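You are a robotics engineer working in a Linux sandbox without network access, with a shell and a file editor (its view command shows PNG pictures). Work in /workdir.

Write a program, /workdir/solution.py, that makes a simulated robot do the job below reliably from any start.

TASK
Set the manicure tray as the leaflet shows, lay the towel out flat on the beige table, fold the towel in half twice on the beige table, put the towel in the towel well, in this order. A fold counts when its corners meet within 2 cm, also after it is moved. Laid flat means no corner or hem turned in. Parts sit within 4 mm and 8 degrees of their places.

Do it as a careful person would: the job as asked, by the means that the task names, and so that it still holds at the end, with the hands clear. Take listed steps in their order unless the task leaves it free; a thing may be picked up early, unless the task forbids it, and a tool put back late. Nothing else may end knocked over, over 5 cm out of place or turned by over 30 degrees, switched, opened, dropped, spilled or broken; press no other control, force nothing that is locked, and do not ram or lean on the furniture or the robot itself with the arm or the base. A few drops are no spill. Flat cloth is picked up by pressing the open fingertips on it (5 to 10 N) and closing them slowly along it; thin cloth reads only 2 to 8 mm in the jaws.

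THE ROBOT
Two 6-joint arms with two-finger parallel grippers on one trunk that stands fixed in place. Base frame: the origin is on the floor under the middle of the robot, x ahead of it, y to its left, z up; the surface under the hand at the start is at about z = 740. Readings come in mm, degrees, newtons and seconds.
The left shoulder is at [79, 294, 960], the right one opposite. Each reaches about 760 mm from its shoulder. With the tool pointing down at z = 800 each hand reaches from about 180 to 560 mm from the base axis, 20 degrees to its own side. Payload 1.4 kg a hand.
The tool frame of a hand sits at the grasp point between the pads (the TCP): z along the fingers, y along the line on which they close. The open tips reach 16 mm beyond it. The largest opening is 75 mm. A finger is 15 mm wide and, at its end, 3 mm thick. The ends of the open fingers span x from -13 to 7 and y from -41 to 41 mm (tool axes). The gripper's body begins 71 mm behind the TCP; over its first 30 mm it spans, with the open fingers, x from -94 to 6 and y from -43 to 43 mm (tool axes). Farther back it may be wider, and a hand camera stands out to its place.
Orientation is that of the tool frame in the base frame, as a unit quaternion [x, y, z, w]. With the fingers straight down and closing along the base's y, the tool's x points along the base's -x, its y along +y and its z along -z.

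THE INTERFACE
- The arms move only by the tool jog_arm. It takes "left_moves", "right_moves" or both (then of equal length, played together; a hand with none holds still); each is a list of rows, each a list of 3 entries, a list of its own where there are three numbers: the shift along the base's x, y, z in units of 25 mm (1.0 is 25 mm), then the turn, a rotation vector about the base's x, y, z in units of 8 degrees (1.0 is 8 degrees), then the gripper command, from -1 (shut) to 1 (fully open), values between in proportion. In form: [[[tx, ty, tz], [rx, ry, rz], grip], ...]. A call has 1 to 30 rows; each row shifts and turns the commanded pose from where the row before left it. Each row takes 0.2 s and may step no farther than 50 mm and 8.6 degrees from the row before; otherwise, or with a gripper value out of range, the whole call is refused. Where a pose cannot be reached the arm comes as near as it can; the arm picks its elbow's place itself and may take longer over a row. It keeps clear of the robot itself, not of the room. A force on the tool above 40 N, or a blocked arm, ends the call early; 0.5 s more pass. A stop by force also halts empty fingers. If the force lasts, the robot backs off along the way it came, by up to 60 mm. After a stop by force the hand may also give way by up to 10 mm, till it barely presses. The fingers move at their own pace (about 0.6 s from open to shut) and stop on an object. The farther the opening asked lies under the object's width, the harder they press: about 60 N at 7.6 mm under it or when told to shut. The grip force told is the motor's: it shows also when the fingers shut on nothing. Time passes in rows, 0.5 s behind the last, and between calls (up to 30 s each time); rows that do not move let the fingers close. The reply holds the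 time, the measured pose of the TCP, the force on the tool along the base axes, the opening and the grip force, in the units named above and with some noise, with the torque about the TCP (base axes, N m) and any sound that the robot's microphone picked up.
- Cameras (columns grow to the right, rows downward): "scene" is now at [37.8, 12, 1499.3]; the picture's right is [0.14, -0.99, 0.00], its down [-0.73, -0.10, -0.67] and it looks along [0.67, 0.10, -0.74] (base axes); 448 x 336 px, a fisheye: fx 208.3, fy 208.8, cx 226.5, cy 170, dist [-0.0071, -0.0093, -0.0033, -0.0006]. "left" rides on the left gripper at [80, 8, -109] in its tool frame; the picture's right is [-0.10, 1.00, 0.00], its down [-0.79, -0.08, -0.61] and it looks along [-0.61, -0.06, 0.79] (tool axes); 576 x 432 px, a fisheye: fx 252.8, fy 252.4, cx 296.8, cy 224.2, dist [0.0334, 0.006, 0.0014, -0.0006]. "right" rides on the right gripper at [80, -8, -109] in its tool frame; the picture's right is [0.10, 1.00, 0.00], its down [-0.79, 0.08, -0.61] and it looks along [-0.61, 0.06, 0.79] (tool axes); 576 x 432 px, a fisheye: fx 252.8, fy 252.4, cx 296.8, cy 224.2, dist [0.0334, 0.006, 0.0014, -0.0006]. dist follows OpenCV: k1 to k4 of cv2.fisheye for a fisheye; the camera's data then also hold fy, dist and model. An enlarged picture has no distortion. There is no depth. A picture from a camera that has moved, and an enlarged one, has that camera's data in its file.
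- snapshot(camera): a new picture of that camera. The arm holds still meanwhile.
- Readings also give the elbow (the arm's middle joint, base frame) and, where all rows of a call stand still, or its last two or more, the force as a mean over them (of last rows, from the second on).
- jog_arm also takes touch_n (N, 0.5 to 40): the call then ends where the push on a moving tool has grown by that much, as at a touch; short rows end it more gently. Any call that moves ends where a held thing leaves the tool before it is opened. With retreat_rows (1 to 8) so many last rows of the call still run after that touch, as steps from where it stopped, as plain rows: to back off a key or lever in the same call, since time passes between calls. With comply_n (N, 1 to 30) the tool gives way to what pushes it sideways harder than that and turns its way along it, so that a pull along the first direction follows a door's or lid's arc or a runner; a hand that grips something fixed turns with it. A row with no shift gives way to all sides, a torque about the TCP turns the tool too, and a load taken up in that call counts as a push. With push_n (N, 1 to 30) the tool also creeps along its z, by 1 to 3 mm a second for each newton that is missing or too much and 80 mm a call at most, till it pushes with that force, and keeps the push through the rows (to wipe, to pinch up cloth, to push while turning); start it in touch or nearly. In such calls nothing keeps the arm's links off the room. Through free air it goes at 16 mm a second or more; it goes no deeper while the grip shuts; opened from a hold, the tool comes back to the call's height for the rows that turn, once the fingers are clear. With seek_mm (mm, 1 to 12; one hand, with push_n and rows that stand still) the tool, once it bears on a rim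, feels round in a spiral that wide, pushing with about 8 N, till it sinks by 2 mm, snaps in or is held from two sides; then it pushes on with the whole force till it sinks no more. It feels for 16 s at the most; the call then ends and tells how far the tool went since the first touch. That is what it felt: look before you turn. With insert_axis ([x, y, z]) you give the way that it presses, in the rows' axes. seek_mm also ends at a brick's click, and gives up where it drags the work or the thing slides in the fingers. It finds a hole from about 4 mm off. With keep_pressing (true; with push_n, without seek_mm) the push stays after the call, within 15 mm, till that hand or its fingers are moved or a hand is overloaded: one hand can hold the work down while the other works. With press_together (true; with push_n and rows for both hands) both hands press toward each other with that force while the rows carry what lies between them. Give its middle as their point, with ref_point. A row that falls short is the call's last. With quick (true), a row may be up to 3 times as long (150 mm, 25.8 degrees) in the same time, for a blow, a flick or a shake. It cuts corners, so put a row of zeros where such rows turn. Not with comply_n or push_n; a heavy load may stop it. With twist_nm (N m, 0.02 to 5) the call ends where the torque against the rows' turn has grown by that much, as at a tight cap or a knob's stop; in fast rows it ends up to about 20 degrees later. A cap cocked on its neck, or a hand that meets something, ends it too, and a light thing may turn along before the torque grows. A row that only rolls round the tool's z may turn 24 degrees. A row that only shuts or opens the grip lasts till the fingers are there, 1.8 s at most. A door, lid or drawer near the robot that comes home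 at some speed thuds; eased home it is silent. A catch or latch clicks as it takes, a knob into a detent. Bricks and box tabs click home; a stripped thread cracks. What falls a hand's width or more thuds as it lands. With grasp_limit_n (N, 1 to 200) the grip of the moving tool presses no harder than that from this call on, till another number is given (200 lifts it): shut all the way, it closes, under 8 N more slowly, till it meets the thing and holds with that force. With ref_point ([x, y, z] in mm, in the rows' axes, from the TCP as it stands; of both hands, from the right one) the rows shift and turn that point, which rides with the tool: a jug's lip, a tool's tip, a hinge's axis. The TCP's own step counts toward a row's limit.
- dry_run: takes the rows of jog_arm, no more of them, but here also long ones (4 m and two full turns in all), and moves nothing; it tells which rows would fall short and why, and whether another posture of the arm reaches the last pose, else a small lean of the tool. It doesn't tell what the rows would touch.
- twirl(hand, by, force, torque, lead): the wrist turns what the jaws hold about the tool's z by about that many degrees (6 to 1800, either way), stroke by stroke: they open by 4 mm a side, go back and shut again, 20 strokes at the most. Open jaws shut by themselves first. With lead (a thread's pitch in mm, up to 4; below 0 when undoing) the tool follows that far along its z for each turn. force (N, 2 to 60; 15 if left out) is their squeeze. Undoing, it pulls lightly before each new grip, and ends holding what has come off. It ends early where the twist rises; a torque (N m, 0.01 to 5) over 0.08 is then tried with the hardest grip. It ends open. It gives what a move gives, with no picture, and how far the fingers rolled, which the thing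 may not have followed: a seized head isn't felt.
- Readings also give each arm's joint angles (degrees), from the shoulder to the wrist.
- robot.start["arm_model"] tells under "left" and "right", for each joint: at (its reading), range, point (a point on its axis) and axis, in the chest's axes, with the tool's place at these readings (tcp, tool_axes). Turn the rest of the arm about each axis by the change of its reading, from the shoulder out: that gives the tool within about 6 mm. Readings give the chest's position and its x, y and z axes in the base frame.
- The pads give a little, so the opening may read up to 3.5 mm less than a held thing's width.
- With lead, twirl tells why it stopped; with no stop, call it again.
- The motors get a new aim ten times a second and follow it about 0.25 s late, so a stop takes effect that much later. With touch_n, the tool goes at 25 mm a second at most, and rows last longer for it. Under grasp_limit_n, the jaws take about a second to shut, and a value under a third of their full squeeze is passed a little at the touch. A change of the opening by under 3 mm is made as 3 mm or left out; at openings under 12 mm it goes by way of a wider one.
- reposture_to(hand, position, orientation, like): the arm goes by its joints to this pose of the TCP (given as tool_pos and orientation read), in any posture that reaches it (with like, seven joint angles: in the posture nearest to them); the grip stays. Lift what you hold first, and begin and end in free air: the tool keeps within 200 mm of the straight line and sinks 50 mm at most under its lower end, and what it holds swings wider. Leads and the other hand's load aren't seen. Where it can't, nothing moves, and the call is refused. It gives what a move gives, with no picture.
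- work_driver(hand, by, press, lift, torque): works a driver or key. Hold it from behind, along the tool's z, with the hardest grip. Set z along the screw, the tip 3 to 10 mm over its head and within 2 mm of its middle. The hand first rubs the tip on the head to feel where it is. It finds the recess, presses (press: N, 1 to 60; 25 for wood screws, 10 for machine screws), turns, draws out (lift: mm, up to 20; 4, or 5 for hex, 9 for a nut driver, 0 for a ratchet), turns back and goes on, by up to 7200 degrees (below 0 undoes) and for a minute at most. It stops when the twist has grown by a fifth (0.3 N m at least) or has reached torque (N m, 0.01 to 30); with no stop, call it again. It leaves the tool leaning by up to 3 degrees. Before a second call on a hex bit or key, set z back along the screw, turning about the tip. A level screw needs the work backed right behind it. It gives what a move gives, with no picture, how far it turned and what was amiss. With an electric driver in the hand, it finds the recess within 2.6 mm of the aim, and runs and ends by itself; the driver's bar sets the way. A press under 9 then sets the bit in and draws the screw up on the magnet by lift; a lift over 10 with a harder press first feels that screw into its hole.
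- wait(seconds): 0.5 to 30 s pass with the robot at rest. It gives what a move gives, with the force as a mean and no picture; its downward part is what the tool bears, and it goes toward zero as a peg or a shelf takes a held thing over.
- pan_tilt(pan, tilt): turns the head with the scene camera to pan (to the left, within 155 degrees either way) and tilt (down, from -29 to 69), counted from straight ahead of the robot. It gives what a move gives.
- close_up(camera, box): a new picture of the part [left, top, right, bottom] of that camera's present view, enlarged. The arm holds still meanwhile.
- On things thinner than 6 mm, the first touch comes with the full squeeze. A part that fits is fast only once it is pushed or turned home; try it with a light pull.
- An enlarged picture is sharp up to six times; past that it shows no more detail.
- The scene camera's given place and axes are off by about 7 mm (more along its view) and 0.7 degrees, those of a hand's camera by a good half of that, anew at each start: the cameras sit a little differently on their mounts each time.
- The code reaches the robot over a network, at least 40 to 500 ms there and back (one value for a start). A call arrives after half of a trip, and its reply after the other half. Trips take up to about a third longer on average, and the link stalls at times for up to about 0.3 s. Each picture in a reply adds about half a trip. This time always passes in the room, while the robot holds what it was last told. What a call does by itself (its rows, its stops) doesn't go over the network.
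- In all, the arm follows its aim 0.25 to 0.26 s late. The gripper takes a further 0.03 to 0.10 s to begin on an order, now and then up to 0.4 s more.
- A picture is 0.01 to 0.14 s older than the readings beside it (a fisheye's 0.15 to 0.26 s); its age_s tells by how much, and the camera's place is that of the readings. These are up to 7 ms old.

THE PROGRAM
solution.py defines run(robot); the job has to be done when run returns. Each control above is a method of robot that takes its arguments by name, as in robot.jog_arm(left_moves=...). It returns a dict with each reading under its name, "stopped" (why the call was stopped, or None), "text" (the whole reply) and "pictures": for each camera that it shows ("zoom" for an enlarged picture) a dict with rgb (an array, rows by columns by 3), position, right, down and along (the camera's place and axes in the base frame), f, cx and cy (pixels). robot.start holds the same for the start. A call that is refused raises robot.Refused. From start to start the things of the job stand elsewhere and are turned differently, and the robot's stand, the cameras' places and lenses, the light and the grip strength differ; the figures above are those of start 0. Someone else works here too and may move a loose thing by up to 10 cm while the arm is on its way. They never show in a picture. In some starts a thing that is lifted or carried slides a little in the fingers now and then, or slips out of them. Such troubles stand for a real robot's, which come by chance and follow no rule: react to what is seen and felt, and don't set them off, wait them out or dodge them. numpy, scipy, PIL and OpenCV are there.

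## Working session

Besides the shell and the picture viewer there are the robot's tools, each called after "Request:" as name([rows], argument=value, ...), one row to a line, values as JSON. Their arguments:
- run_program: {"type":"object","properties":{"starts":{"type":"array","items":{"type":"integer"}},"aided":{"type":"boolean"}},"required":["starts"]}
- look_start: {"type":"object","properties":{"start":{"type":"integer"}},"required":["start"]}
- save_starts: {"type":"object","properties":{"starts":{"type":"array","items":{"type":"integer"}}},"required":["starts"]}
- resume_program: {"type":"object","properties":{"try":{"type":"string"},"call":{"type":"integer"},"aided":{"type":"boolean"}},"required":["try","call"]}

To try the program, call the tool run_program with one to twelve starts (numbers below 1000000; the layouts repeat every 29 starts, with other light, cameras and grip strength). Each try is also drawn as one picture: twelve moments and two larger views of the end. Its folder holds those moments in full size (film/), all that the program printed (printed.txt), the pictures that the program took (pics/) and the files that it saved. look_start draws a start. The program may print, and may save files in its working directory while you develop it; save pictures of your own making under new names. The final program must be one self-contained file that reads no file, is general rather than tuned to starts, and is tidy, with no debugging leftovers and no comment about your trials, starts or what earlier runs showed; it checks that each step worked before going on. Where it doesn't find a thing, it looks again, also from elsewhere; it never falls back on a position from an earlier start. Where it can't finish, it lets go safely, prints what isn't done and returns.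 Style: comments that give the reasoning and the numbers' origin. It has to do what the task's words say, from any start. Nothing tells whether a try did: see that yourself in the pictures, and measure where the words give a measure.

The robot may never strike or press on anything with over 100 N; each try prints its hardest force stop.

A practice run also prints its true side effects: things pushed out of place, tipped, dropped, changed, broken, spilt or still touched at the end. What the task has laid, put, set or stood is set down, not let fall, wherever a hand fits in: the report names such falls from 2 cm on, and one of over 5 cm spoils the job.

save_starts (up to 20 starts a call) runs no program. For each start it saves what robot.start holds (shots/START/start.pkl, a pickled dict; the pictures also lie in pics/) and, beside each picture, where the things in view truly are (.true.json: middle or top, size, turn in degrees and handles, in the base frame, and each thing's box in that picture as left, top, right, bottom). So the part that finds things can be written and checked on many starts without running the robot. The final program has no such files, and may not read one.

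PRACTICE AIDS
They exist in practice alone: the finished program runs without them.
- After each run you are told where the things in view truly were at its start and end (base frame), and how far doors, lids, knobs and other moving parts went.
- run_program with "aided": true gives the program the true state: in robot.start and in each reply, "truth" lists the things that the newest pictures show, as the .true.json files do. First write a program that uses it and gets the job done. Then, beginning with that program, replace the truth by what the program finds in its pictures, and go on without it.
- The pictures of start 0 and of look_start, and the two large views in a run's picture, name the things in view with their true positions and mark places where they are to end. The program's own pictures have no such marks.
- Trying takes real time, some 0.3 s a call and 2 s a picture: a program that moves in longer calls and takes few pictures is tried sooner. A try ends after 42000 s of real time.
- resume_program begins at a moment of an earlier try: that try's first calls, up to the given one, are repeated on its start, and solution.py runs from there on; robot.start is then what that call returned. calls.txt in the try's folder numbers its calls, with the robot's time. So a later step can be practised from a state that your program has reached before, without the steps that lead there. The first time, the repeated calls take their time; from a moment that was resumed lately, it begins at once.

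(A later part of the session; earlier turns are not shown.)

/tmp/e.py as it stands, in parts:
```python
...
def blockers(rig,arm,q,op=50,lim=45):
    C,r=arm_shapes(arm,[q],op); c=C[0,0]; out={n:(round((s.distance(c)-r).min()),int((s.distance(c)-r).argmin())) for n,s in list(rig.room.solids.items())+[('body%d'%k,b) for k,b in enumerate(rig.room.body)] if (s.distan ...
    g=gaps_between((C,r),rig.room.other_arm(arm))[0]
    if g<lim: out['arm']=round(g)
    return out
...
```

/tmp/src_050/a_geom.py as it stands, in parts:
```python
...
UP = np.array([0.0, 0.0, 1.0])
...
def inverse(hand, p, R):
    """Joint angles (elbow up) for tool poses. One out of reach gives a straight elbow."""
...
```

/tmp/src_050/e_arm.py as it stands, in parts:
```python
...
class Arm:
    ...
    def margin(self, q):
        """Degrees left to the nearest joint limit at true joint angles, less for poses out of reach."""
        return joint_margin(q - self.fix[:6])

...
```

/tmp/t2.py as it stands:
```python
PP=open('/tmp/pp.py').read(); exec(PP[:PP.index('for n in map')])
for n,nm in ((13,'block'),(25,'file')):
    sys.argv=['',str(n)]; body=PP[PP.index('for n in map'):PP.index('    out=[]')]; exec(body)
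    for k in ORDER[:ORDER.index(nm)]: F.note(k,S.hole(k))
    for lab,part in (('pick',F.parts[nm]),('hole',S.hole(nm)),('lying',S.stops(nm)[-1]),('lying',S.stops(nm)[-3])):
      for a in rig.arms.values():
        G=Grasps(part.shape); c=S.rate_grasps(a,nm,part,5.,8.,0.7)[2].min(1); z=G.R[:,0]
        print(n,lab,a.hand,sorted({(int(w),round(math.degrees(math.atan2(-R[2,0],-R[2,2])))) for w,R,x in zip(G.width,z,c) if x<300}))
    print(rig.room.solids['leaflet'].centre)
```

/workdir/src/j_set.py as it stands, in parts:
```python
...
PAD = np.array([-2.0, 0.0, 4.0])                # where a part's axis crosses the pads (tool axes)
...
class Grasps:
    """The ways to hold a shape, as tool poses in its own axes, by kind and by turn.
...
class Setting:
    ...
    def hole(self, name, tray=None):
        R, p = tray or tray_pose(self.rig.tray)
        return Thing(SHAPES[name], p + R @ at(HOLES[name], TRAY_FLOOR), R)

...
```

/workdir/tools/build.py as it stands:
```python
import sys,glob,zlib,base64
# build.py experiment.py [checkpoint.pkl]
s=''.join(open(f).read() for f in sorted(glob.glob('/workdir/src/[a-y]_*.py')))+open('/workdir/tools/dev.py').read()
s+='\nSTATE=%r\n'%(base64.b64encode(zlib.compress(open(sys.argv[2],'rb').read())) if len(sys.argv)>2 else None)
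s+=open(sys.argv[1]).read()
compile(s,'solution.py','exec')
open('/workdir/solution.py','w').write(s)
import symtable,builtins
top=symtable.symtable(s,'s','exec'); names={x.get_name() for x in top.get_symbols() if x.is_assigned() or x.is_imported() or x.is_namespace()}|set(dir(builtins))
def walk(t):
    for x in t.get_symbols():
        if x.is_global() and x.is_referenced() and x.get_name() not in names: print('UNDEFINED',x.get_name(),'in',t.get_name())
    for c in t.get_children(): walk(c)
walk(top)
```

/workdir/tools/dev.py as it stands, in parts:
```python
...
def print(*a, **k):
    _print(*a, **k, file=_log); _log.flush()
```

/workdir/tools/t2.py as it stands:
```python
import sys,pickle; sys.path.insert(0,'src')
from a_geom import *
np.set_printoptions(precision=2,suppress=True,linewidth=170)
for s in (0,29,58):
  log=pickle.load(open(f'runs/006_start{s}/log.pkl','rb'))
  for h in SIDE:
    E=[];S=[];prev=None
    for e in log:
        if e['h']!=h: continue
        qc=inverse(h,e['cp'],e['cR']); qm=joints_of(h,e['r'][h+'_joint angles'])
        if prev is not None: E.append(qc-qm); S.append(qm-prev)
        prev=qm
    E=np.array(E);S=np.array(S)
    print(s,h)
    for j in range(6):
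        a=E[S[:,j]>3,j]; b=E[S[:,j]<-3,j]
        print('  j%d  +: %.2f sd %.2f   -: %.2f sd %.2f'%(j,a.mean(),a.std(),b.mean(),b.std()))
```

```bash
cd /workdir; grep -E "^(lotion|cleanser|block|file|cup|jar|pot|pusher) t " runs/051_start25/log.txt; cat >> /tmp/t2.py <<'E'
part=S.hole('file'); G=Grasps(part.shape)
for a in rig.arms.values():
  for i in range(len(G.cost)):
    for k in range(2):
        p,R=part.p+part.R@G.p[i,k],part.R@G.R[i,k]; z=G.R[i,0]; lean=round(math.degrees(math.atan2(-z[2,0],-z[2,2])))
        if lean in (52,62,75,90) and abs((G.p[i,k]+G.R[i,k]@PAD)[2]-92)<1:
            q=a.inverse(p,R)
            if a.margin(q)>-12: print(a.hand,G.width[i],lean,q.round(),a.margin(q).round(),a.margin(a.inverse(p+45*UP,R)).round(),blockers(rig,a,q,26,10))
E
python /tmp/t2.py | tail -n +19
```

```text
lotion t 30 call 30 right cost 8 lean 30 width 37/55 
cleanser t 103 call 83 right cost 32 lean 52 width 31/49 
block t 170 call 134 right cost 51 lean 62 width 25/43 
file t 245 call 190 right cost 73 lean 61 width 16/34 STOP90
file t 314 call 241 right cost 89 lean 75 width 16/34 
cup t 383 call 293 right cost 10 lean 30 width 49/67 
jar t 447 call 339 right cost 25 lean 42 width 42/60 
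pot t 510 call 386 right cost 39 lean 42 width 31/49 
pusher t 577 call 436 right cost 11 lean 42 width 12/30 
left 4.0 52 [-23.  43.   2. -95.  18.  14.] 32.0 31.0 {'lotion': (-15, 224)}
left 4.0 62 [ -25.   42.   13. -115.   21.   12.] 38.0 37.0 {'lotion': (-14, 223)}
left 4.0 75 [ -26.   45.   22. -141.   24.    7.] 37.0 42.0 {'tray': (2, 223), 'lotion': (-5, 223), 'cleanser': (-1, 221), 'block': (10, 124)}
left 4.0 90 [ -27.   55.   24. -170.   26.    0.] 8.0 15.0 {'tray': (-33, 223), 'lotion': (4, 218), 'cleanser': (-15, 224), 'block': (0, 160)}
left 16.0 52 [ -9.  80. -76. -13. -51. -78.] -7.0 -7.0 {'block': (10, 38)}
left 16.0 62 [ -6.  82. -76. -16. -62. -79.] -7.0 -7.0 {}
left 16.0 75 [ -4.  79. -61. -28. -75. -79.] 0.0 -7.0 {}
left 16.0 90 [  -2.   73.  -21. -142.  -89.   -0.] -1.0 -1.0 {}
right 4.0 52 [ 44.  82. -76. -48. -34. -31.] -7.0 -7.0 {'lotion': (-21, 224)}
right 4.0 62 [ 45.  73. -52. -74. -40. -26.] 5.0 2.0 {'lotion': (-14, 223)}
right 4.0 75 [  47.   69.  -31. -106.  -46.  -16.] 15.0 15.0 {'tray': (2, 223), 'lotion': (-5, 223), 'cleanser': (-1, 221), 'block': (10, 124)}
right 4.0 90 [  48.   75.  -26. -139.  -49.   -0.] 18.0 20.0 {'tray': (-33, 223), 'lotion': (4, 218), 'cleanser': (-15, 224), 'block': (0, 125)}
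right 16.0 52 [ 29.  82. -76. -39.  43.  46.] -7.0 -7.0 {'block': (-1, 1)}
right 16.0 62 [ 27.  85. -76. -50.  51.  41.] -7.0 -7.0 {'block': (0, 23)}
right 16.0 75 [ 26.  83. -62. -80.  60.  27.] 0.0 -2.0 {'tray': (2, 223)}
right 16.0 90 [  24.   85.  -48. -127.   65.    0.] 7.0 9.0 {'tray': (-33, 223)}
```

```bash
cd /workdir && ls && wc -l src/*.py && cat exp24.py && cat b.sh
```

```text
b.sh
e.sh
exp1.py
exp10.py
exp11.py
exp12.py
exp13.py
exp14.py
exp15.py
exp16.py
exp17.py
exp18.py
exp19.py
exp2.py
exp20.py
exp21.py
exp22.py
exp23.py
exp24.py
exp25.py
exp3.py
exp4.py
exp5.py
exp6.py
exp7.py
exp8.py
exp9.py
last.sh
lg.sh
lib21.py
pics
runs
s.sh
shots
solution.py
src
st.sh
start0
tools
v
   124 src/a_geom.py
    49 src/b_cam.py
    61 src/c_edges.py
   128 src/d_tray.py
   287 src/e_arm.py
   214 src/f_room.py
   249 src/g_rig.py
   218 src/h_part.py
   189 src/i_find.py
   477 src/j_set.py
   248 src/m_cloth.py
   385 src/n_towel.py
   120 src/o_fold.py
  2749 total
def run(robot):
    robot=Counted(robot); rig=load_cal(robot); tell_stops(rig); S=Setting(rig); record(robot,S); t0=robot.t; rest=rig.rest_both
    def capped():
        if robot.t-t0>1000: raise SystemError
        rest()
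    rig.rest_both=capped
    try: print('left',S.set_all())
    except SystemError: print('CAP')
    except Exception:
        import traceback; print('EXC',traceback.format_exc()[-700:])
    rig.rest_both=rest; report(robot,S)
#!/bin/bash
cd /workdir; python - > /tmp/cals.py <<'E'
import glob,pickle,numpy as np
L=lambda x: x.tolist() if isinstance(x,np.ndarray) else [L(y) for y in x] if isinstance(x,(list,tuple)) else x
d={f.split('start')[1].split('/')[0]:L(pickle.load(open(f,'rb'))) for f in sorted(glob.glob('runs/*/cal.pkl'))}
print('CALS=%r'%list(d.values()))
E
cat /tmp/cals.py tools/devcloth.py $1 > /tmp/e.py; python tools/build.py /tmp/e.py $2
```

```bash
cd /workdir && cat src/j_set.py
```

```text
ORDER = ("lotion", "cleanser", "block", "file", "cup", "jar", "pot", "pusher")      # the leaflet's steps 2 to 5, two parts each
PAD = np.array([-2.0, 0.0, 4.0])                # where a part's axis crosses the pads (tool axes)
PART_GRIP = 22.0                                # newtons that hold the heaviest bottle firmly and don't harm plastic
# Where to feel for a hole, in mm along and across the camera's sight: a picture tells least along it.
# The holes' play and chamfers take up 2.5 mm either way.
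PECKS = ((0, 0), (3.5, 0), (-3.5, 0), (0, 0), (7, 0), (-7, 0), (2, 3), (-2, -3), (-2, 3), (2, -3), (10, 0), (-10, 0))


class Grasps:
    """The ways to hold a shape, as tool poses in its own axes, by kind and by turn.

    The pads close across its axis, the hand leaning from it by some angle. The turns
    of one kind look alike, so it may be taken with one of them and set down with another."""

    def __init__(self, shape):
        self.turns = np.arange(0, 360, 15 if shape.depth is None else 90 if shape.depth == 1 else 180)
        leans = (-135, -120, -105, -90, -75, -55, -45, -30, -15, 0, 15, 30, 42, 52, 62, 75, 90, 105, 120, 135)
        side, lean, height = combinations((0, 90) if len(self.turns) == 2 else (0,), leans, shape.grips)
        self.R = rz(side[:, None] + self.turns) @ (ry(-lean) @ DOWN_TOOL)[:, None]
        self.p = height[:, None, None] * UP - self.R @ PAD
        self.width = 2 * np.where(side, *shape.half)
        # The hand backs off till its tips are past the end or the side, and a little more.
        cos, sin = np.abs(np.cos(np.radians(lean))) + 1e-6, np.abs(np.sin(np.radians(lean))) + 1e-6
        to_end = np.where(np.abs(lean) < 90, shape.height - height, height)
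        self.back = np.maximum(np.minimum(to_end / cos, (shape.half[0] + 8 * cos) / sin) + 32, 48)
        # With a lean of 15 degrees the camera sees both the part's foot and the tray well.
        self.cost = np.minimum(0.008 * (lean - 15) ** 2, 45) + 0.25 * side + 0.1 * np.abs(height - shape.height / 2)


class Move:
    """A planned way to take a part: the tool's pose, the part's width in the jaws and their opening
    round it, how far the hand backs off, and where the part is to go."""

    def __init__(self, cost, arm=None, part=None, pose=None, width=0.0, opening=0.0, back=0.0, goal=None):
        self.cost, self.arm, self.part, self.pose, self.goal = cost, arm, part, pose, goal
        self.width, self.opening, self.back = width, opening, back

    def hover(self):
        return self.pose[0] - self.back * self.pose[1][:, 2], self.pose[1]


class Setting:
    """Puts the parts in their holes."""

    def __init__(self, rig):
        self.rig, self.room, self.finder = rig, rig.room, Finder(rig)
        self.held = None                        # the part in the hand, in the tool's axes
        self.failures = dict.fromkeys(ORDER, 0)
        self.sure = set()                       # the parts that a hand has seen standing in their holes
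        self.unclear = None                     # a part that the hand's camera did not make out where it was thought to be

    def hole(self, name, tray=None):
        R, p = tray or tray_pose(self.rig.tray)
        return Thing(SHAPES[name], p + R @ at(HOLES[name], TRAY_FLOOR), R)

    def is_set(self, name):
        part = self.finder.parts.get(name)
        return bool(part) and np.linalg.norm(part.p - self.hole(name).p) < 6 and part.tilt < 8

    def filled(self):
        return [name for name in ORDER if self.is_set(name)]

    def follow_tray(self):
        """Looks whether the tray has been moved; what stands in it has then gone along."""
        rig, filled = self.rig, self.filled()
        rig.overview()
        fit = fit_tray(rig.close_view(rig.tray_corners()), rig.tray, filled)
        place = tray_place(fit if fit.count > 130 and fit.share > 0.45 else rig.find_tray(filled))
        if (np.abs(wrap(place - rig.tray)) > [3.0, 3.0, 1.0]).any():
            rig.set_tray(place)
            for name in filled:
                self.finder.note(name, self.hole(name))

    def rate(self, arm, name, foot, p, R, opening, back, most, spare):
        """Tool poses round a part whose foot is there, raised by up to most mm till the tips clear what is under them, and their costs.

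        They must keep spare mm off things, and spare degrees off the joints' limits."""
        tips = p[:, None] + np.transpose(combinations([-9, 6], np.r_[-1, -0.6, 0.6, 1] * (opening / 2 + 3), [TIP])) @ np.swapaxes(R, 1, 2)
        rise = np.maximum((self.room.floor(tips, 2.0) + 1.5 - tips[..., 2]).max(1), 0)
        p, cost, away = p + rise[:, None] * UP, 1.5 * rise + 999 * (rise > most + 3 - spare), back[:, None] * R[..., 2]
        sight_line = foot + 25 * UP + np.linspace(0.15, 0.6, 4)[:, None, None] * (p + R @ arm.mount[0] - foot)
        for other in set(ORDER) & set(self.room.solids) - {name}:
            cost += 15 * (self.room.solids[other].distance(sight_line) < 5).any(0)
        for k, point in enumerate((p, p - away / 2, p - away, p + 45 * UP)):
            joints = arm.inverse(point, R)
            cost[arm.margin(joints) < spare] = 999
            some = cost < 300
            if some.any():
                gaps, shapes = self.room.gaps_to_things(arm, joints[some], opening, (name,) + LOW_THINGS)
                gaps = np.minimum(gaps, gaps_between(shapes, self.room.other_arm(arm)))
                low = (shapes[0][0][..., 2] - shapes[1] - self.room.floor(shapes[0][0], 2.0)).min(1)
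                cost[some] += (strain(arm, joints[some]) + 0.12 * np.clip(18 - gaps, 0, None) ** 2) * (1, 0.3, 0.3, 0.3)[k]
                cost[some] += 999 * ((gaps < spare) | (low < spare - 2))
        return p, cost

    def rate_grasps(self, arm, name, part, room, most, spare):
        grasps = Grasps(part.shape)
        if 0 < part.tilt < 8:
            # What leans in a holder is straightened by the jaws; held aslant it would jam there.
            part = Thing(part.shape, part.at(HOLE_DEPTH / 2) - HOLE_DEPTH / 2 * UP, rot(np.cross(part.R[:, 2], UP)) @ part.R)
        p, R = part.p + grasps.p @ part.R.T, part.R @ grasps.R
        p, cost = self.rate(arm, name, part.p, p.reshape(-1, 3), R.reshape(-1, 3, 3), grasps.width.max() + 2 * room,
                            np.repeat(grasps.back, len(grasps.turns)), most, spare)
        return p.reshape(grasps.p.shape), R, cost.reshape(grasps.p.shape[:2])

    def plan(self, name, part, goal, arms, spare, stay=0.1):
        """The best way for one of these arms to take the part so that it can also set it down at goal.

        stay is the cost of each degree that the arm has to turn for it."""
        shape, best = part.shape, Move(300.0)
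        grasps, parts = Grasps(shape), [part]
        # After each failure other grasps get a chance.
        liking = grasps.cost + np.random.default_rng(self.failures[name]).uniform(0, 12 * self.failures[name], len(grasps.cost))
        if shape.depth is None:
            across = unit(np.cross(part.R[:, 2], -UP if part.tilt > 8 else [1, 0, 0]))
            parts = [Thing(shape, part.p, np.c_[np.cross(across, part.R[:, 2]), across, part.R[:, 2]])]
        elif shape.depth == 1 and part.tilt > 45:
            parts.append(Thing(shape, part.at(shape.height), part.R @ rx(180)))
        for arm in arms:
            setting = liking + self.rate_grasps(arm, name, goal, 5.0, 6.0 if goal.tilt < 45 else 14.0, spare)[2].min(1) + 20 * (arm.hand == "left")
            for part, room in ((part, room) for part in parts for room in (9.0, 5.0) if setting.min() + 4 * (9 - room) < best.cost):
                p, R, cost = self.rate_grasps(arm, name, part, room, 14.0 if shape.half[1] < 8 else 8.0, spare)
                hover = arm.inverse(p - grasps.back[:, None, None] * R[..., 2], R)
                cost += setting[:, None] + 4 * (9 - room) + np.minimum(stay * np.abs(hover - arm.joints()).max(-1), 60)
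                k = np.unravel_index(cost.argmin(), cost.shape)
                if cost[k] < best.cost:
                    best = Move(cost[k], arm, part, (p[k], R[k]), grasps.width[k[0]], 2 * (shape.half[0] + room), grasps.back[k[0]], goal)
        return best

    def stops(self, name):
        """Places in the empty towel well where a part can be stood, or laid, to be taken anew."""
        shape, (R, p) = SHAPES[name], tray_pose(self.rig.tray)
        spots = [p + R @ at(WELL_CENTRE + [u, 0], TRAY_FLOOR) for u in (-45, 45)]
        stood = [Thing(shape, spot, rz(turn)) for spot in spots for turn in (0, 45)[:1 + (shape.depth == 1)] if shape.half.min() > 10]
        middle = p + R @ at(WELL_CENTRE, TRAY_FLOOR + shape.half[1])
        return stood + [Thing(shape, middle - axes[:, 2] * shape.height / 2, axes) for axes in rz(np.arange(0, 360, 45)) @ ry(90) @ rz(90)]

    def choose(self, name, spare):
        """The best next move for a part: into its hole, or else to a stop from where it can go there."""
        part, hole, arms = self.finder.parts[name], self.hole(name), list(self.rig.arms.values())[::-1]
        best = self.plan(name, part, hole, arms, spare)
        least = best.cost if best.arm else 500.0
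        for stop in self.stops(name):
            # Setting down and taking anew is a risk of its own, the more so for a part that lies.
            detour = 80 + 50 * (stop.tilt > 45) + 100 * (part.shape.half[1] < 8)
            first = self.plan(name, part, stop, arms, spare) if detour < least else best
            if first.arm and first.cost + detour < least:
                second = self.plan(name, stop, hole, arms, spare + 1.5)
                if second.arm and first.cost + detour + second.cost < least:
                    least, best = first.cost + detour + second.cost, first
        return best

    def look_again(self, arm, name, sight):
        """Refits the part and its neighbours from the hand, which makes up for the arm's own errors there."""
        finder, part = self.finder, self.finder.parts[name]
        for other, neighbour in list(finder.parts.items()):
            if neighbour and other != name and not self.is_set(other) and np.linalg.norm(neighbour.middle - part.middle) < 110:
                found = finder.rested(neighbour, [sight])
                finder.note(other, found if found.quality > SEEN else neighbour)
        close = [finder.closer(arm, sight, part)]
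        found = finder.rested(part, close)
        if found.quality < SEEN:
            around = finder.best_of([part], [sight], shifts(*[np.arange(-20, 21, 4)] * 2), 2.5, spread(np.eye(3), (10, 10, 4), 10), 1)
            found = max(found, finder.rested(around, close), key=lambda thing: thing.quality)
        if found.quality > SEEN - 0.1:
            finder.note(name, found)
        elif part is not self.unclear:
            # If the head still finds it there, it has not been moved, and this view is just a poor one.
            self.unclear = part
            raise Trouble("the %s is no longer there" % name)
        return finder.parts[name]

    def pick(self, name, move):
        """Takes the part and lifts it; returns the move as it was made."""
        arm, shape = move.arm, SHAPES[name]
        for _ in range(3):
            hover = arm.inverse(*move.hover())
            wide = next((mm for mm in (75.0, 55.0) if mm > move.opening and self.room.gaps(arm, [hover], mm)[0] > 10), move.opening)
            self.room.travel(arm, hover, wide, then=[arm.inverse(*move.pose)])
            arm.jaws(wide)
            sight = self.finder.hand_sight(arm)
            move = self.plan(name, self.look_again(arm, name, sight), move.goal, [arm], 0.0, stay=3.0)
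            if not move.arm:
                raise Trouble("the hand cannot get at the %s" % name)
            if (np.array(pose_gap(arm.pose(), move.hover())) < (15, 10)).all():
                break
        else:
            raise Trouble("the %s looks different from each side" % name)
        p, R = move.pose
        arm.through([move.hover()], opening=move.opening, still=2)
        arm.through([(p - (move.back - 12) * R[:, 2], R)], step=10.0)
        arm.settle(p - (move.back - 12) * R[:, 2], R, mm=1.2, tries=3)
        arm.through([(p - 5 * R[:, 2], R)], step=8.0)
        arm.settle(p, R, mm=1.0, tries=3)
        if move.part.tilt > 80 and shape.half[1] < 8:
            self.lower(arm, p - 4 * UP, R)
        width = arm.jaws(0, rows=6, grasp_limit_n=PART_GRIP)
        if not max(EMPTY, 0.5 * move.width) < width < move.width + 4:
            self.release(arm, move.opening, move.back)
            raise Trouble("the jaws did not close on the %s" % name)
        # Closing has moved the part into the plane between the pads.
        p, R = arm.pose()
        axes, middle = R.T @ move.part.R, (move.part.middle - p) @ R * [1, 0, 1]
        axes = rot(np.cross(axes[:, 2], unit(axes[:, 2] * [1, 0, 1]))) @ axes
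        if name == "block":
            # The foam is squeezed all along.
            axes, shape = axes @ rz(90 * (abs(axes[1, 0]) > 0.7)), block_shape(width / 25)
        self.hold(arm, Thing(shape, middle - axes[:, 2] * shape.height / 2, axes))
        self.finder.note(name, None)
        self.sure.discard(name)
        if move.part.tilt < 20 and self.room.floor(move.part.p, 0.0) > move.part.p[2] + 9:
            self.draw_out(name, move, sight)
        arm.through([(p + 45 * UP, R)], step=7.0, still=2)
        return move

    def draw_out(self, name, move, sight):
        """Lifts a part out of its holder or hole. The board is so light that a little friction takes it along:
        so the part goes up in a spiral, which frees it from each wall in turn, and the board is looked at afterwards."""
        arm, (p, R), prior = move.arm, move.arm.pose(), spread(np.eye(3), (6, 6, 0.1), (0.1, 0.1, 2))
        spiral = [(p + rz(90 * k) @ [1.5, 0, 2 * k], rz(2.5 * math.sin(k)) @ R) for k in range(1, 14)]
        arm.through(spiral + [(p + 38 * UP, R)], step=5.0, still=2)
        before = self.finder.board.fitted([sight], prior, (8, 5, 3, 2))
        after = before.fitted([self.finder.hand_sight(arm)], prior, (8, 5, 3, 2))
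        print("  board %.2f %.2f" % (before.quality, after.quality))
        if before.quality > 0.2 and after.quality < 0.4 * before.quality:
            arm.through([(p, R)], step=4.0, still=2)
            self.release(arm, move.opening, move.back)
            self.finder.note(name, move.part)
            raise Trouble("the %s is stuck in its holder" % name)

    def hold(self, arm, held):
        radius = np.linalg.norm(held.shape.half) if held.shape.depth else held.shape.half[0]
        self.held = held
        arm.load = np.array([np.r_[held.at(z), radius + 1] for z in np.linspace(0.6 * radius, held.shape.height - 0.6 * radius, 6)])

    def see_held(self, arm):
        """Measures how the part sits in the fingers; returns the wide sight.

        It can only have slid along itself and swung about the pads. As one view leaves much open,
        a pose far from the last one is believed only if it fits clearly better."""
        if arm.opening < EMPTY:
            self.held, arm.load = None, np.zeros((0, 4))
            raise Trouble("the part has slipped out of the hand")
        (p, R), held, sight = arm.pose(), self.held, self.finder.hand_sight(arm)
        part, pad = Thing(held.shape, p + R @ held.p, R @ held.R), p + R @ PAD
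        self.finder.hide_behind_others(sight, part)
        prior = spread(np.c_[np.cross(R[:, 1], part.R[:, 2]), R[:, 1], part.R[:, 2]], (1.5, 1, 4), (1, 3, 1))
        other = max((Thing(part.shape, pad + swing @ (part.at(slide) - pad), swing @ part.R).fitted([sight], prior / 4, (5, 3, 2))
                     for swing in R @ ry(np.arange(-40, 41, 10)) @ R.T for slide in range(-32, 17, 8)), key=lambda thing: thing.quality * thing.support)
        close = [self.finder.closer(arm, sight, part)]
        found = part.fitted(close, prior, (3, 2, 1.5, 1.5))
        if pose_gap((other.middle, other.R), (found.middle, found.R))[0] > 6:
            close = [self.finder.closer(arm, sight, other)]
        other = other.fitted(close, prior / 4, (3, 2, 1.5, 1.5))
        if other.quality > max(1.1 * found.quality + 0.03, SEEN - 0.05) and other.support > 1.15 * found.support:
            found = other
        if found.quality > SEEN - 0.1:
            self.hold(arm, Thing(part.shape, (found.p - p) @ R, R.T @ found.R))
        return sight

    def tool_for(self, goal, turn):
        R = goal.R @ rz(turn) @ self.held.R.T
        return goal.p - R @ self.held.p, R

    def release(self, arm, opening, back):
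        self.held, arm.load = None, np.zeros((0, 4))
        arm.jaws(opening, rows=4, grasp_limit_n=200)
        p, R = arm.pose()
        arm.through([(p - back * R[:, 2], R)], step=9.0, still=2)

    def aim(self, name, move, goal, stay):
        """The tool's pose that sets the held part at goal, and how many mm short of it the fingertips would touch."""
        arm, turns = move.arm, Grasps(goal.shape).turns
        load, arm.load = arm.load, np.zeros((0, 4))
        p, R = self.tool_for(goal, turns)
        raised, cost = self.rate(arm, name, goal.p, p, R, move.width + 10, np.full(len(turns), move.back), 7.0 if goal.tilt < 5 else 15.0, 0.0)
        turning = np.abs(arm.inverse(p + 30 * UP, R) - arm.joints()).max(1)
        k, arm.load = (cost + np.minimum(stay * turning, 60)).argmin(), load
        if cost[k] > 300:
            raise NoWay("the %s cannot be set down as it is held" % name)
        return p[k], R[k], raised[k, 2] - p[k, 2]

    def put(self, name, move, goal):
        """Brings the held part to goal, its hole or a stop, and lets go there."""
        arm, in_hole = move.arm, np.linalg.norm(goal.p - self.hole(name).p) < 1
        self.see_held(arm)
        p, R, short = self.aim(name, move, goal, 0.05)
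        for count, peck in enumerate(PECKS):
            for _ in range(3):
                if (np.array(pose_gap(arm.pose(), (p + 30 * UP, R))) > (45, 12)).any():
                    self.room.travel(arm, arm.inverse(p + 45 * UP, R), step=25.0, then=[arm.inverse(p, R)])
                arm.through([(p + (HOLE_DEPTH + 12) * UP, R)], step=8.0, still=3)
                sight, before = self.see_held(arm), (p, R)
                goal = self.hole(name, self.see_tray(sight, name)) if in_hole else goal
                p, R, short = self.aim(name, move, goal, 2.0)
                if (np.array(pose_gap(before, (p, R))) < (5, 3)).all():
                    break
            ahead = unit((goal.p - sight.view.p)[:2])
            shift = at(peck[0] * ahead + peck[1] * left_of(ahead), 0)
            # Foam clings to a rim instead of sliding off it. Other wide parts are tipped in only after misses.
            tipped = in_hole and goal.shape.half[1] > 10 and (count % 3 < 2 if name == "block" else count % 3 == 2)
            if tipped and self.tip_in(arm, name, goal, p, R):
                shift, firmly = np.zeros(3), True
            else:
                arm.through([(p + shift + (HOLE_DEPTH + 5) * UP, R)], step=4.0)
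                arm.settle(p + shift + (HOLE_DEPTH + 4) * UP, R, mm=0.7)
                firmly = False
            # The first stage ends 8 mm under the rim, so a miss presses with a few newtons only.
            for height, slack in ((max(HOLE_DEPTH - 8, short), 4.0), (short or -1, 5.5)):
                left, pressed = self.lower(arm, p + shift + height * UP, R)
                firmly |= pressed
                if left > slack:
                    break
            else:
                # Under a push the tool also gets there if the part, standing on the rim, slides or swings in the fingers.
                if firmly:
                    self.see_held(arm)
                here, axes = arm.pose()
                print("  in", here + axes @ self.held.p - goal.p, short)
                if np.linalg.norm(here + axes @ self.held.p - goal.p - short * UP) < 9 + np.linalg.norm(shift):
                    return self.leave(name, move, goal, in_hole)
            arm.through([(arm.pose()[0] + 22 * UP, R)], step=8.0)
        arm.through([(p + 45 * UP, R)], step=8.0)
        raise NoWay("the %s does not go down into its place" % name)

    def tip_in(self, arm, name, goal, p, R):
        """Tips the part so that one edge of its foot dips into the hole, slides that edge to the wall and rights
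        the part against it, which finds the hole from 5 mm off. Tells whether there was room for that."""
        inward = unit(np.cross(R[:, 1], UP) * (np.cross(R[:, 1], UP) @ R[:, 0]))
        for side in (inward, -inward):
            edge, way = goal.p + goal.shape.half[0] * side, []
            for degrees, along, depth in ((18, -6, -12), (18, -6, -4), (18, -6, 5), (18, 4, 5.5), (0, 3, 7)):
                turn = rot(np.cross(UP, side) * math.radians(degrees))
                way.append((edge + along * side + (HOLE_DEPTH - depth) * UP + turn @ (p - edge), turn @ R))
            joints = arm.inverse(*map(np.array, zip(*way)))
            if arm.margin(joints).min() > 2 and self.room.gaps(arm, joints, arm.opening, LOW_THINGS).min() > 4 and allowed({arm: joints}):
                arm.through(way[:2], step=6.0)
                arm.settle(*way[1], mm=0.8)
                arm.through(way[2:], step=2.5, turn=3.0)
                print("  tipped", side @ inward, arm.pose()[0] - way[-1][0])
                return True
        return False

    def leave(self, name, move, goal, in_hole):
        """Lets go, and looks how the part stands. The thin file may fall over in its slot by 7 degrees, which
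        takes its middle 6 mm off; it is then stood up against the wall that its foot touches."""
        arm, (p, R), finder = move.arm, move.arm.pose(), self.finder
        grip = (p + R @ PAD - goal.p)[2]
        self.release(arm, move.width + 10, move.back)
        finder.note(name, goal)
        for _ in range(4 * in_hole):
            sight = finder.hand_sight(arm)
            goal = self.hole(name, self.see_tray(sight, name)) if name == "file" else goal
            part = finder.footed(goal, [finder.closer(arm, sight, goal)])
            print("  stands", part.middle - goal.middle, "tilt %.1f q %.2f" % (part.tilt, part.quality))
            if part.quality > SEEN - 0.1:
                self.sure.add(name)
            if name != "file" or name not in self.sure or np.linalg.norm((part.middle - goal.middle)[:2]) < 3:
                break
            # The jaws right what leans toward one of them; a lean between them is turned back, and a degree farther.
            lean = np.cross(UP, part.R[:, 2])
            turn = rot(R[:, 1] * (lean @ R[:, 1]))
            upright = part.p + rot(-0.02 * unit(lean)) @ (grip * UP) - R @ PAD
            leaning = upright + (turn @ (grip * UP) - rot(-0.02 * unit(lean)) @ (grip * UP)) @ R * [1, 0, 1] @ R.T, turn @ R
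            arm.through([(leaning[0] - move.back * leaning[1][:, 2], leaning[1])], opening=34.0, still=3)
            arm.through([(leaning[0] - 5 * leaning[1][:, 2], leaning[1])], step=8.0)
            arm.settle(*leaning, mm=1.0, tries=3)
            arm.jaws(0, rows=6, grasp_limit_n=8)
            arm.through([(upright, R)], step=2.0, still=2)
            print("  righted", arm.pose()[0] - upright, arm.settle(upright, R, mm=0.7))
            self.release(arm, move.width + 14, move.back)

    def see_tray(self, sight, name):
        """The tray's axes and origin as this hand sees them, or else the head, if the hand sees too little."""
        rig, filled = self.rig, self.filled() + [name]
        fit = fit_tray(sight.view, rig.tray, filled, near=True)
        if fit.count >= 60 and fit.share >= 0.45:
            return sight.view.R @ fit.R, sight.view.p + sight.view.R @ fit.t
        rig.overview()
        if fit_tray(rig.close_view(rig.tray_corners()), rig.tray, filled, near=True).count < 100:
            raise Trouble("the tray is not where it was")
        return tray_pose(rig.tray)

    def lower(self, arm, p, R):
        """Lowers the tool to this pose. If it stays short, it pushes a little and wiggles, so that a part slips
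        off the hole's chamfer. Tells by how much it stays short in the end, and whether it pushed."""
        way, pressed = arm.commands(arm.solve(line([arm.pose(), (p, R)], 3.0))), False
        drive({arm: (way + way[-1:], [arm.grip] * (len(way) + 1))})
        wiggle = [(p + rz(90 * k) @ [2, 0, 0], rz(4 * math.sin(2 * k)) @ R) for k in range(6)] + [(p, R)]
        for newtons, poses in ((1.5, []), (2.5, wiggle), (4, [])):
            if arm.pose()[0][2] - p[2] > 3:
                run = (arm.commands(arm.solve(poses), arm.inverse(p, R)) if poses else []) + way[-1:] * 2
                drive({arm: ([q + arm.pressing([0, 0, -newtons]) for q in run], [arm.grip] * len(run))})
                pressed = True
        return arm.pose()[0][2] - p[2], pressed

    def recover(self, name, move):
        """After a mishap with the part still in the hand: tries its hole once more, as the tray may have
        been moved, and else sets it down in the well or where it came from."""
        arm = move.arm
        with contextlib.suppress(Trouble):
            p, R = arm.pose()
            arm.through([(p + 30 * UP, R)], step=8.0)
        with contextlib.suppress(Trouble):
            self.rig.rest_both()
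            self.follow_tray()
        shape, stops = SHAPES[name], self.stops(name)
        goals = [self.hole(name)] + (stops + [move.part] if shape.half[1] > 8 else [move.part] + stops)
        # However it sits in the fingers, it can at least be lowered till it touches the well's floor.
        for axes in tool_R(arm.heading(stops[-1].middle), np.array([15, 40])) @ self.held.R:
            part = Thing(shape, stops[-1].middle - axes[:, 2] * shape.height / 2, axes)
            goals.append(Thing(shape, part.p + (TABLE_Z + TRAY_FLOOR - part.corners()[:, 2].min()) * UP, axes))
        for goal in goals:
            with contextlib.suppress(Trouble):
                if self.held:
                    return self.put(name, move, goal)
        self.held, arm.load = None, np.zeros((0, 4))
        arm.jaws(75, rows=4, grasp_limit_n=200)

    def advance(self, names):
        """Moves the first of these parts that a hand can get at; one that is hemmed in waits for its neighbours."""
        for name, spare in ((name, spare) for name in names for spare in (3.0, 0.7)):
            move = self.choose(name, spare) if self.finder.parts[name] else Move(300.0)
            if move.arm:
                break
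        else:
            print("Tray: no hand can get at the", ", ".join(names))
            return self.failures.update({name: self.failures[name] + 2 for name in names})
        try:
            move = self.pick(name, move)
            self.put(name, move, move.goal)
        except Trouble as trouble:
            print("Tray:", trouble)
            self.failures[name] += 1
            if self.held:
                self.recover(name, move)

    def check_set(self):
        """Looks whether the parts that were seen in their holes are still there; a hand looks for those that the head doesn't make out."""
        finder, head = self.finder, self.finder.head_sight(self.rig.tray_corners())
        for name in [name for name in ORDER if name in self.sure]:
            hole = self.hole(name)
            quality = finder.footed(hole, [head]).quality
            print("  check", name, round(quality, 2))
            for arm in sorted(self.rig.arms.values(), key=lambda arm: abs(hole.p[1] - 300 * SIDE[arm.hand])):
                if quality < SEEN - 0.05:
                    with contextlib.suppress(Trouble):
                        quality = finder.footed(hole, [finder.closer(arm, finder.look_down_on(arm, hole.p), hole)]).quality + 0.1
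                        print("   hand", round(quality - 0.1, 2))
                    self.rig.rest_both()
            if quality < SEEN - 0.05:
                self.sure.discard(name)
                finder.note(name, None)

    def set_all(self):
        """Sets the tray; before each part the head checks where the others are. Returns those that are not in their holes."""
        for _ in range(45):
            try:
                self.rig.rest_both()
                with contextlib.suppress(Trouble):
                    self.follow_tray()
                if all(name in self.sure or self.failures[name] >= 8 for name in ORDER):
                    self.check_set()
                names = [name for name in ORDER if name not in self.sure and self.failures[name] < 8]
                if names:
                    self.finder.find_board()
                    for name in self.finder.survey(names):
                        self.failures[name] += 3
                names = [name for name in names if not self.is_set(name)]
                if not names:
                    break
                self.advance(names)
            except Trouble as trouble:
                print("Tray:", trouble)
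        return [name for name in ORDER if not self.is_set(name)]
```

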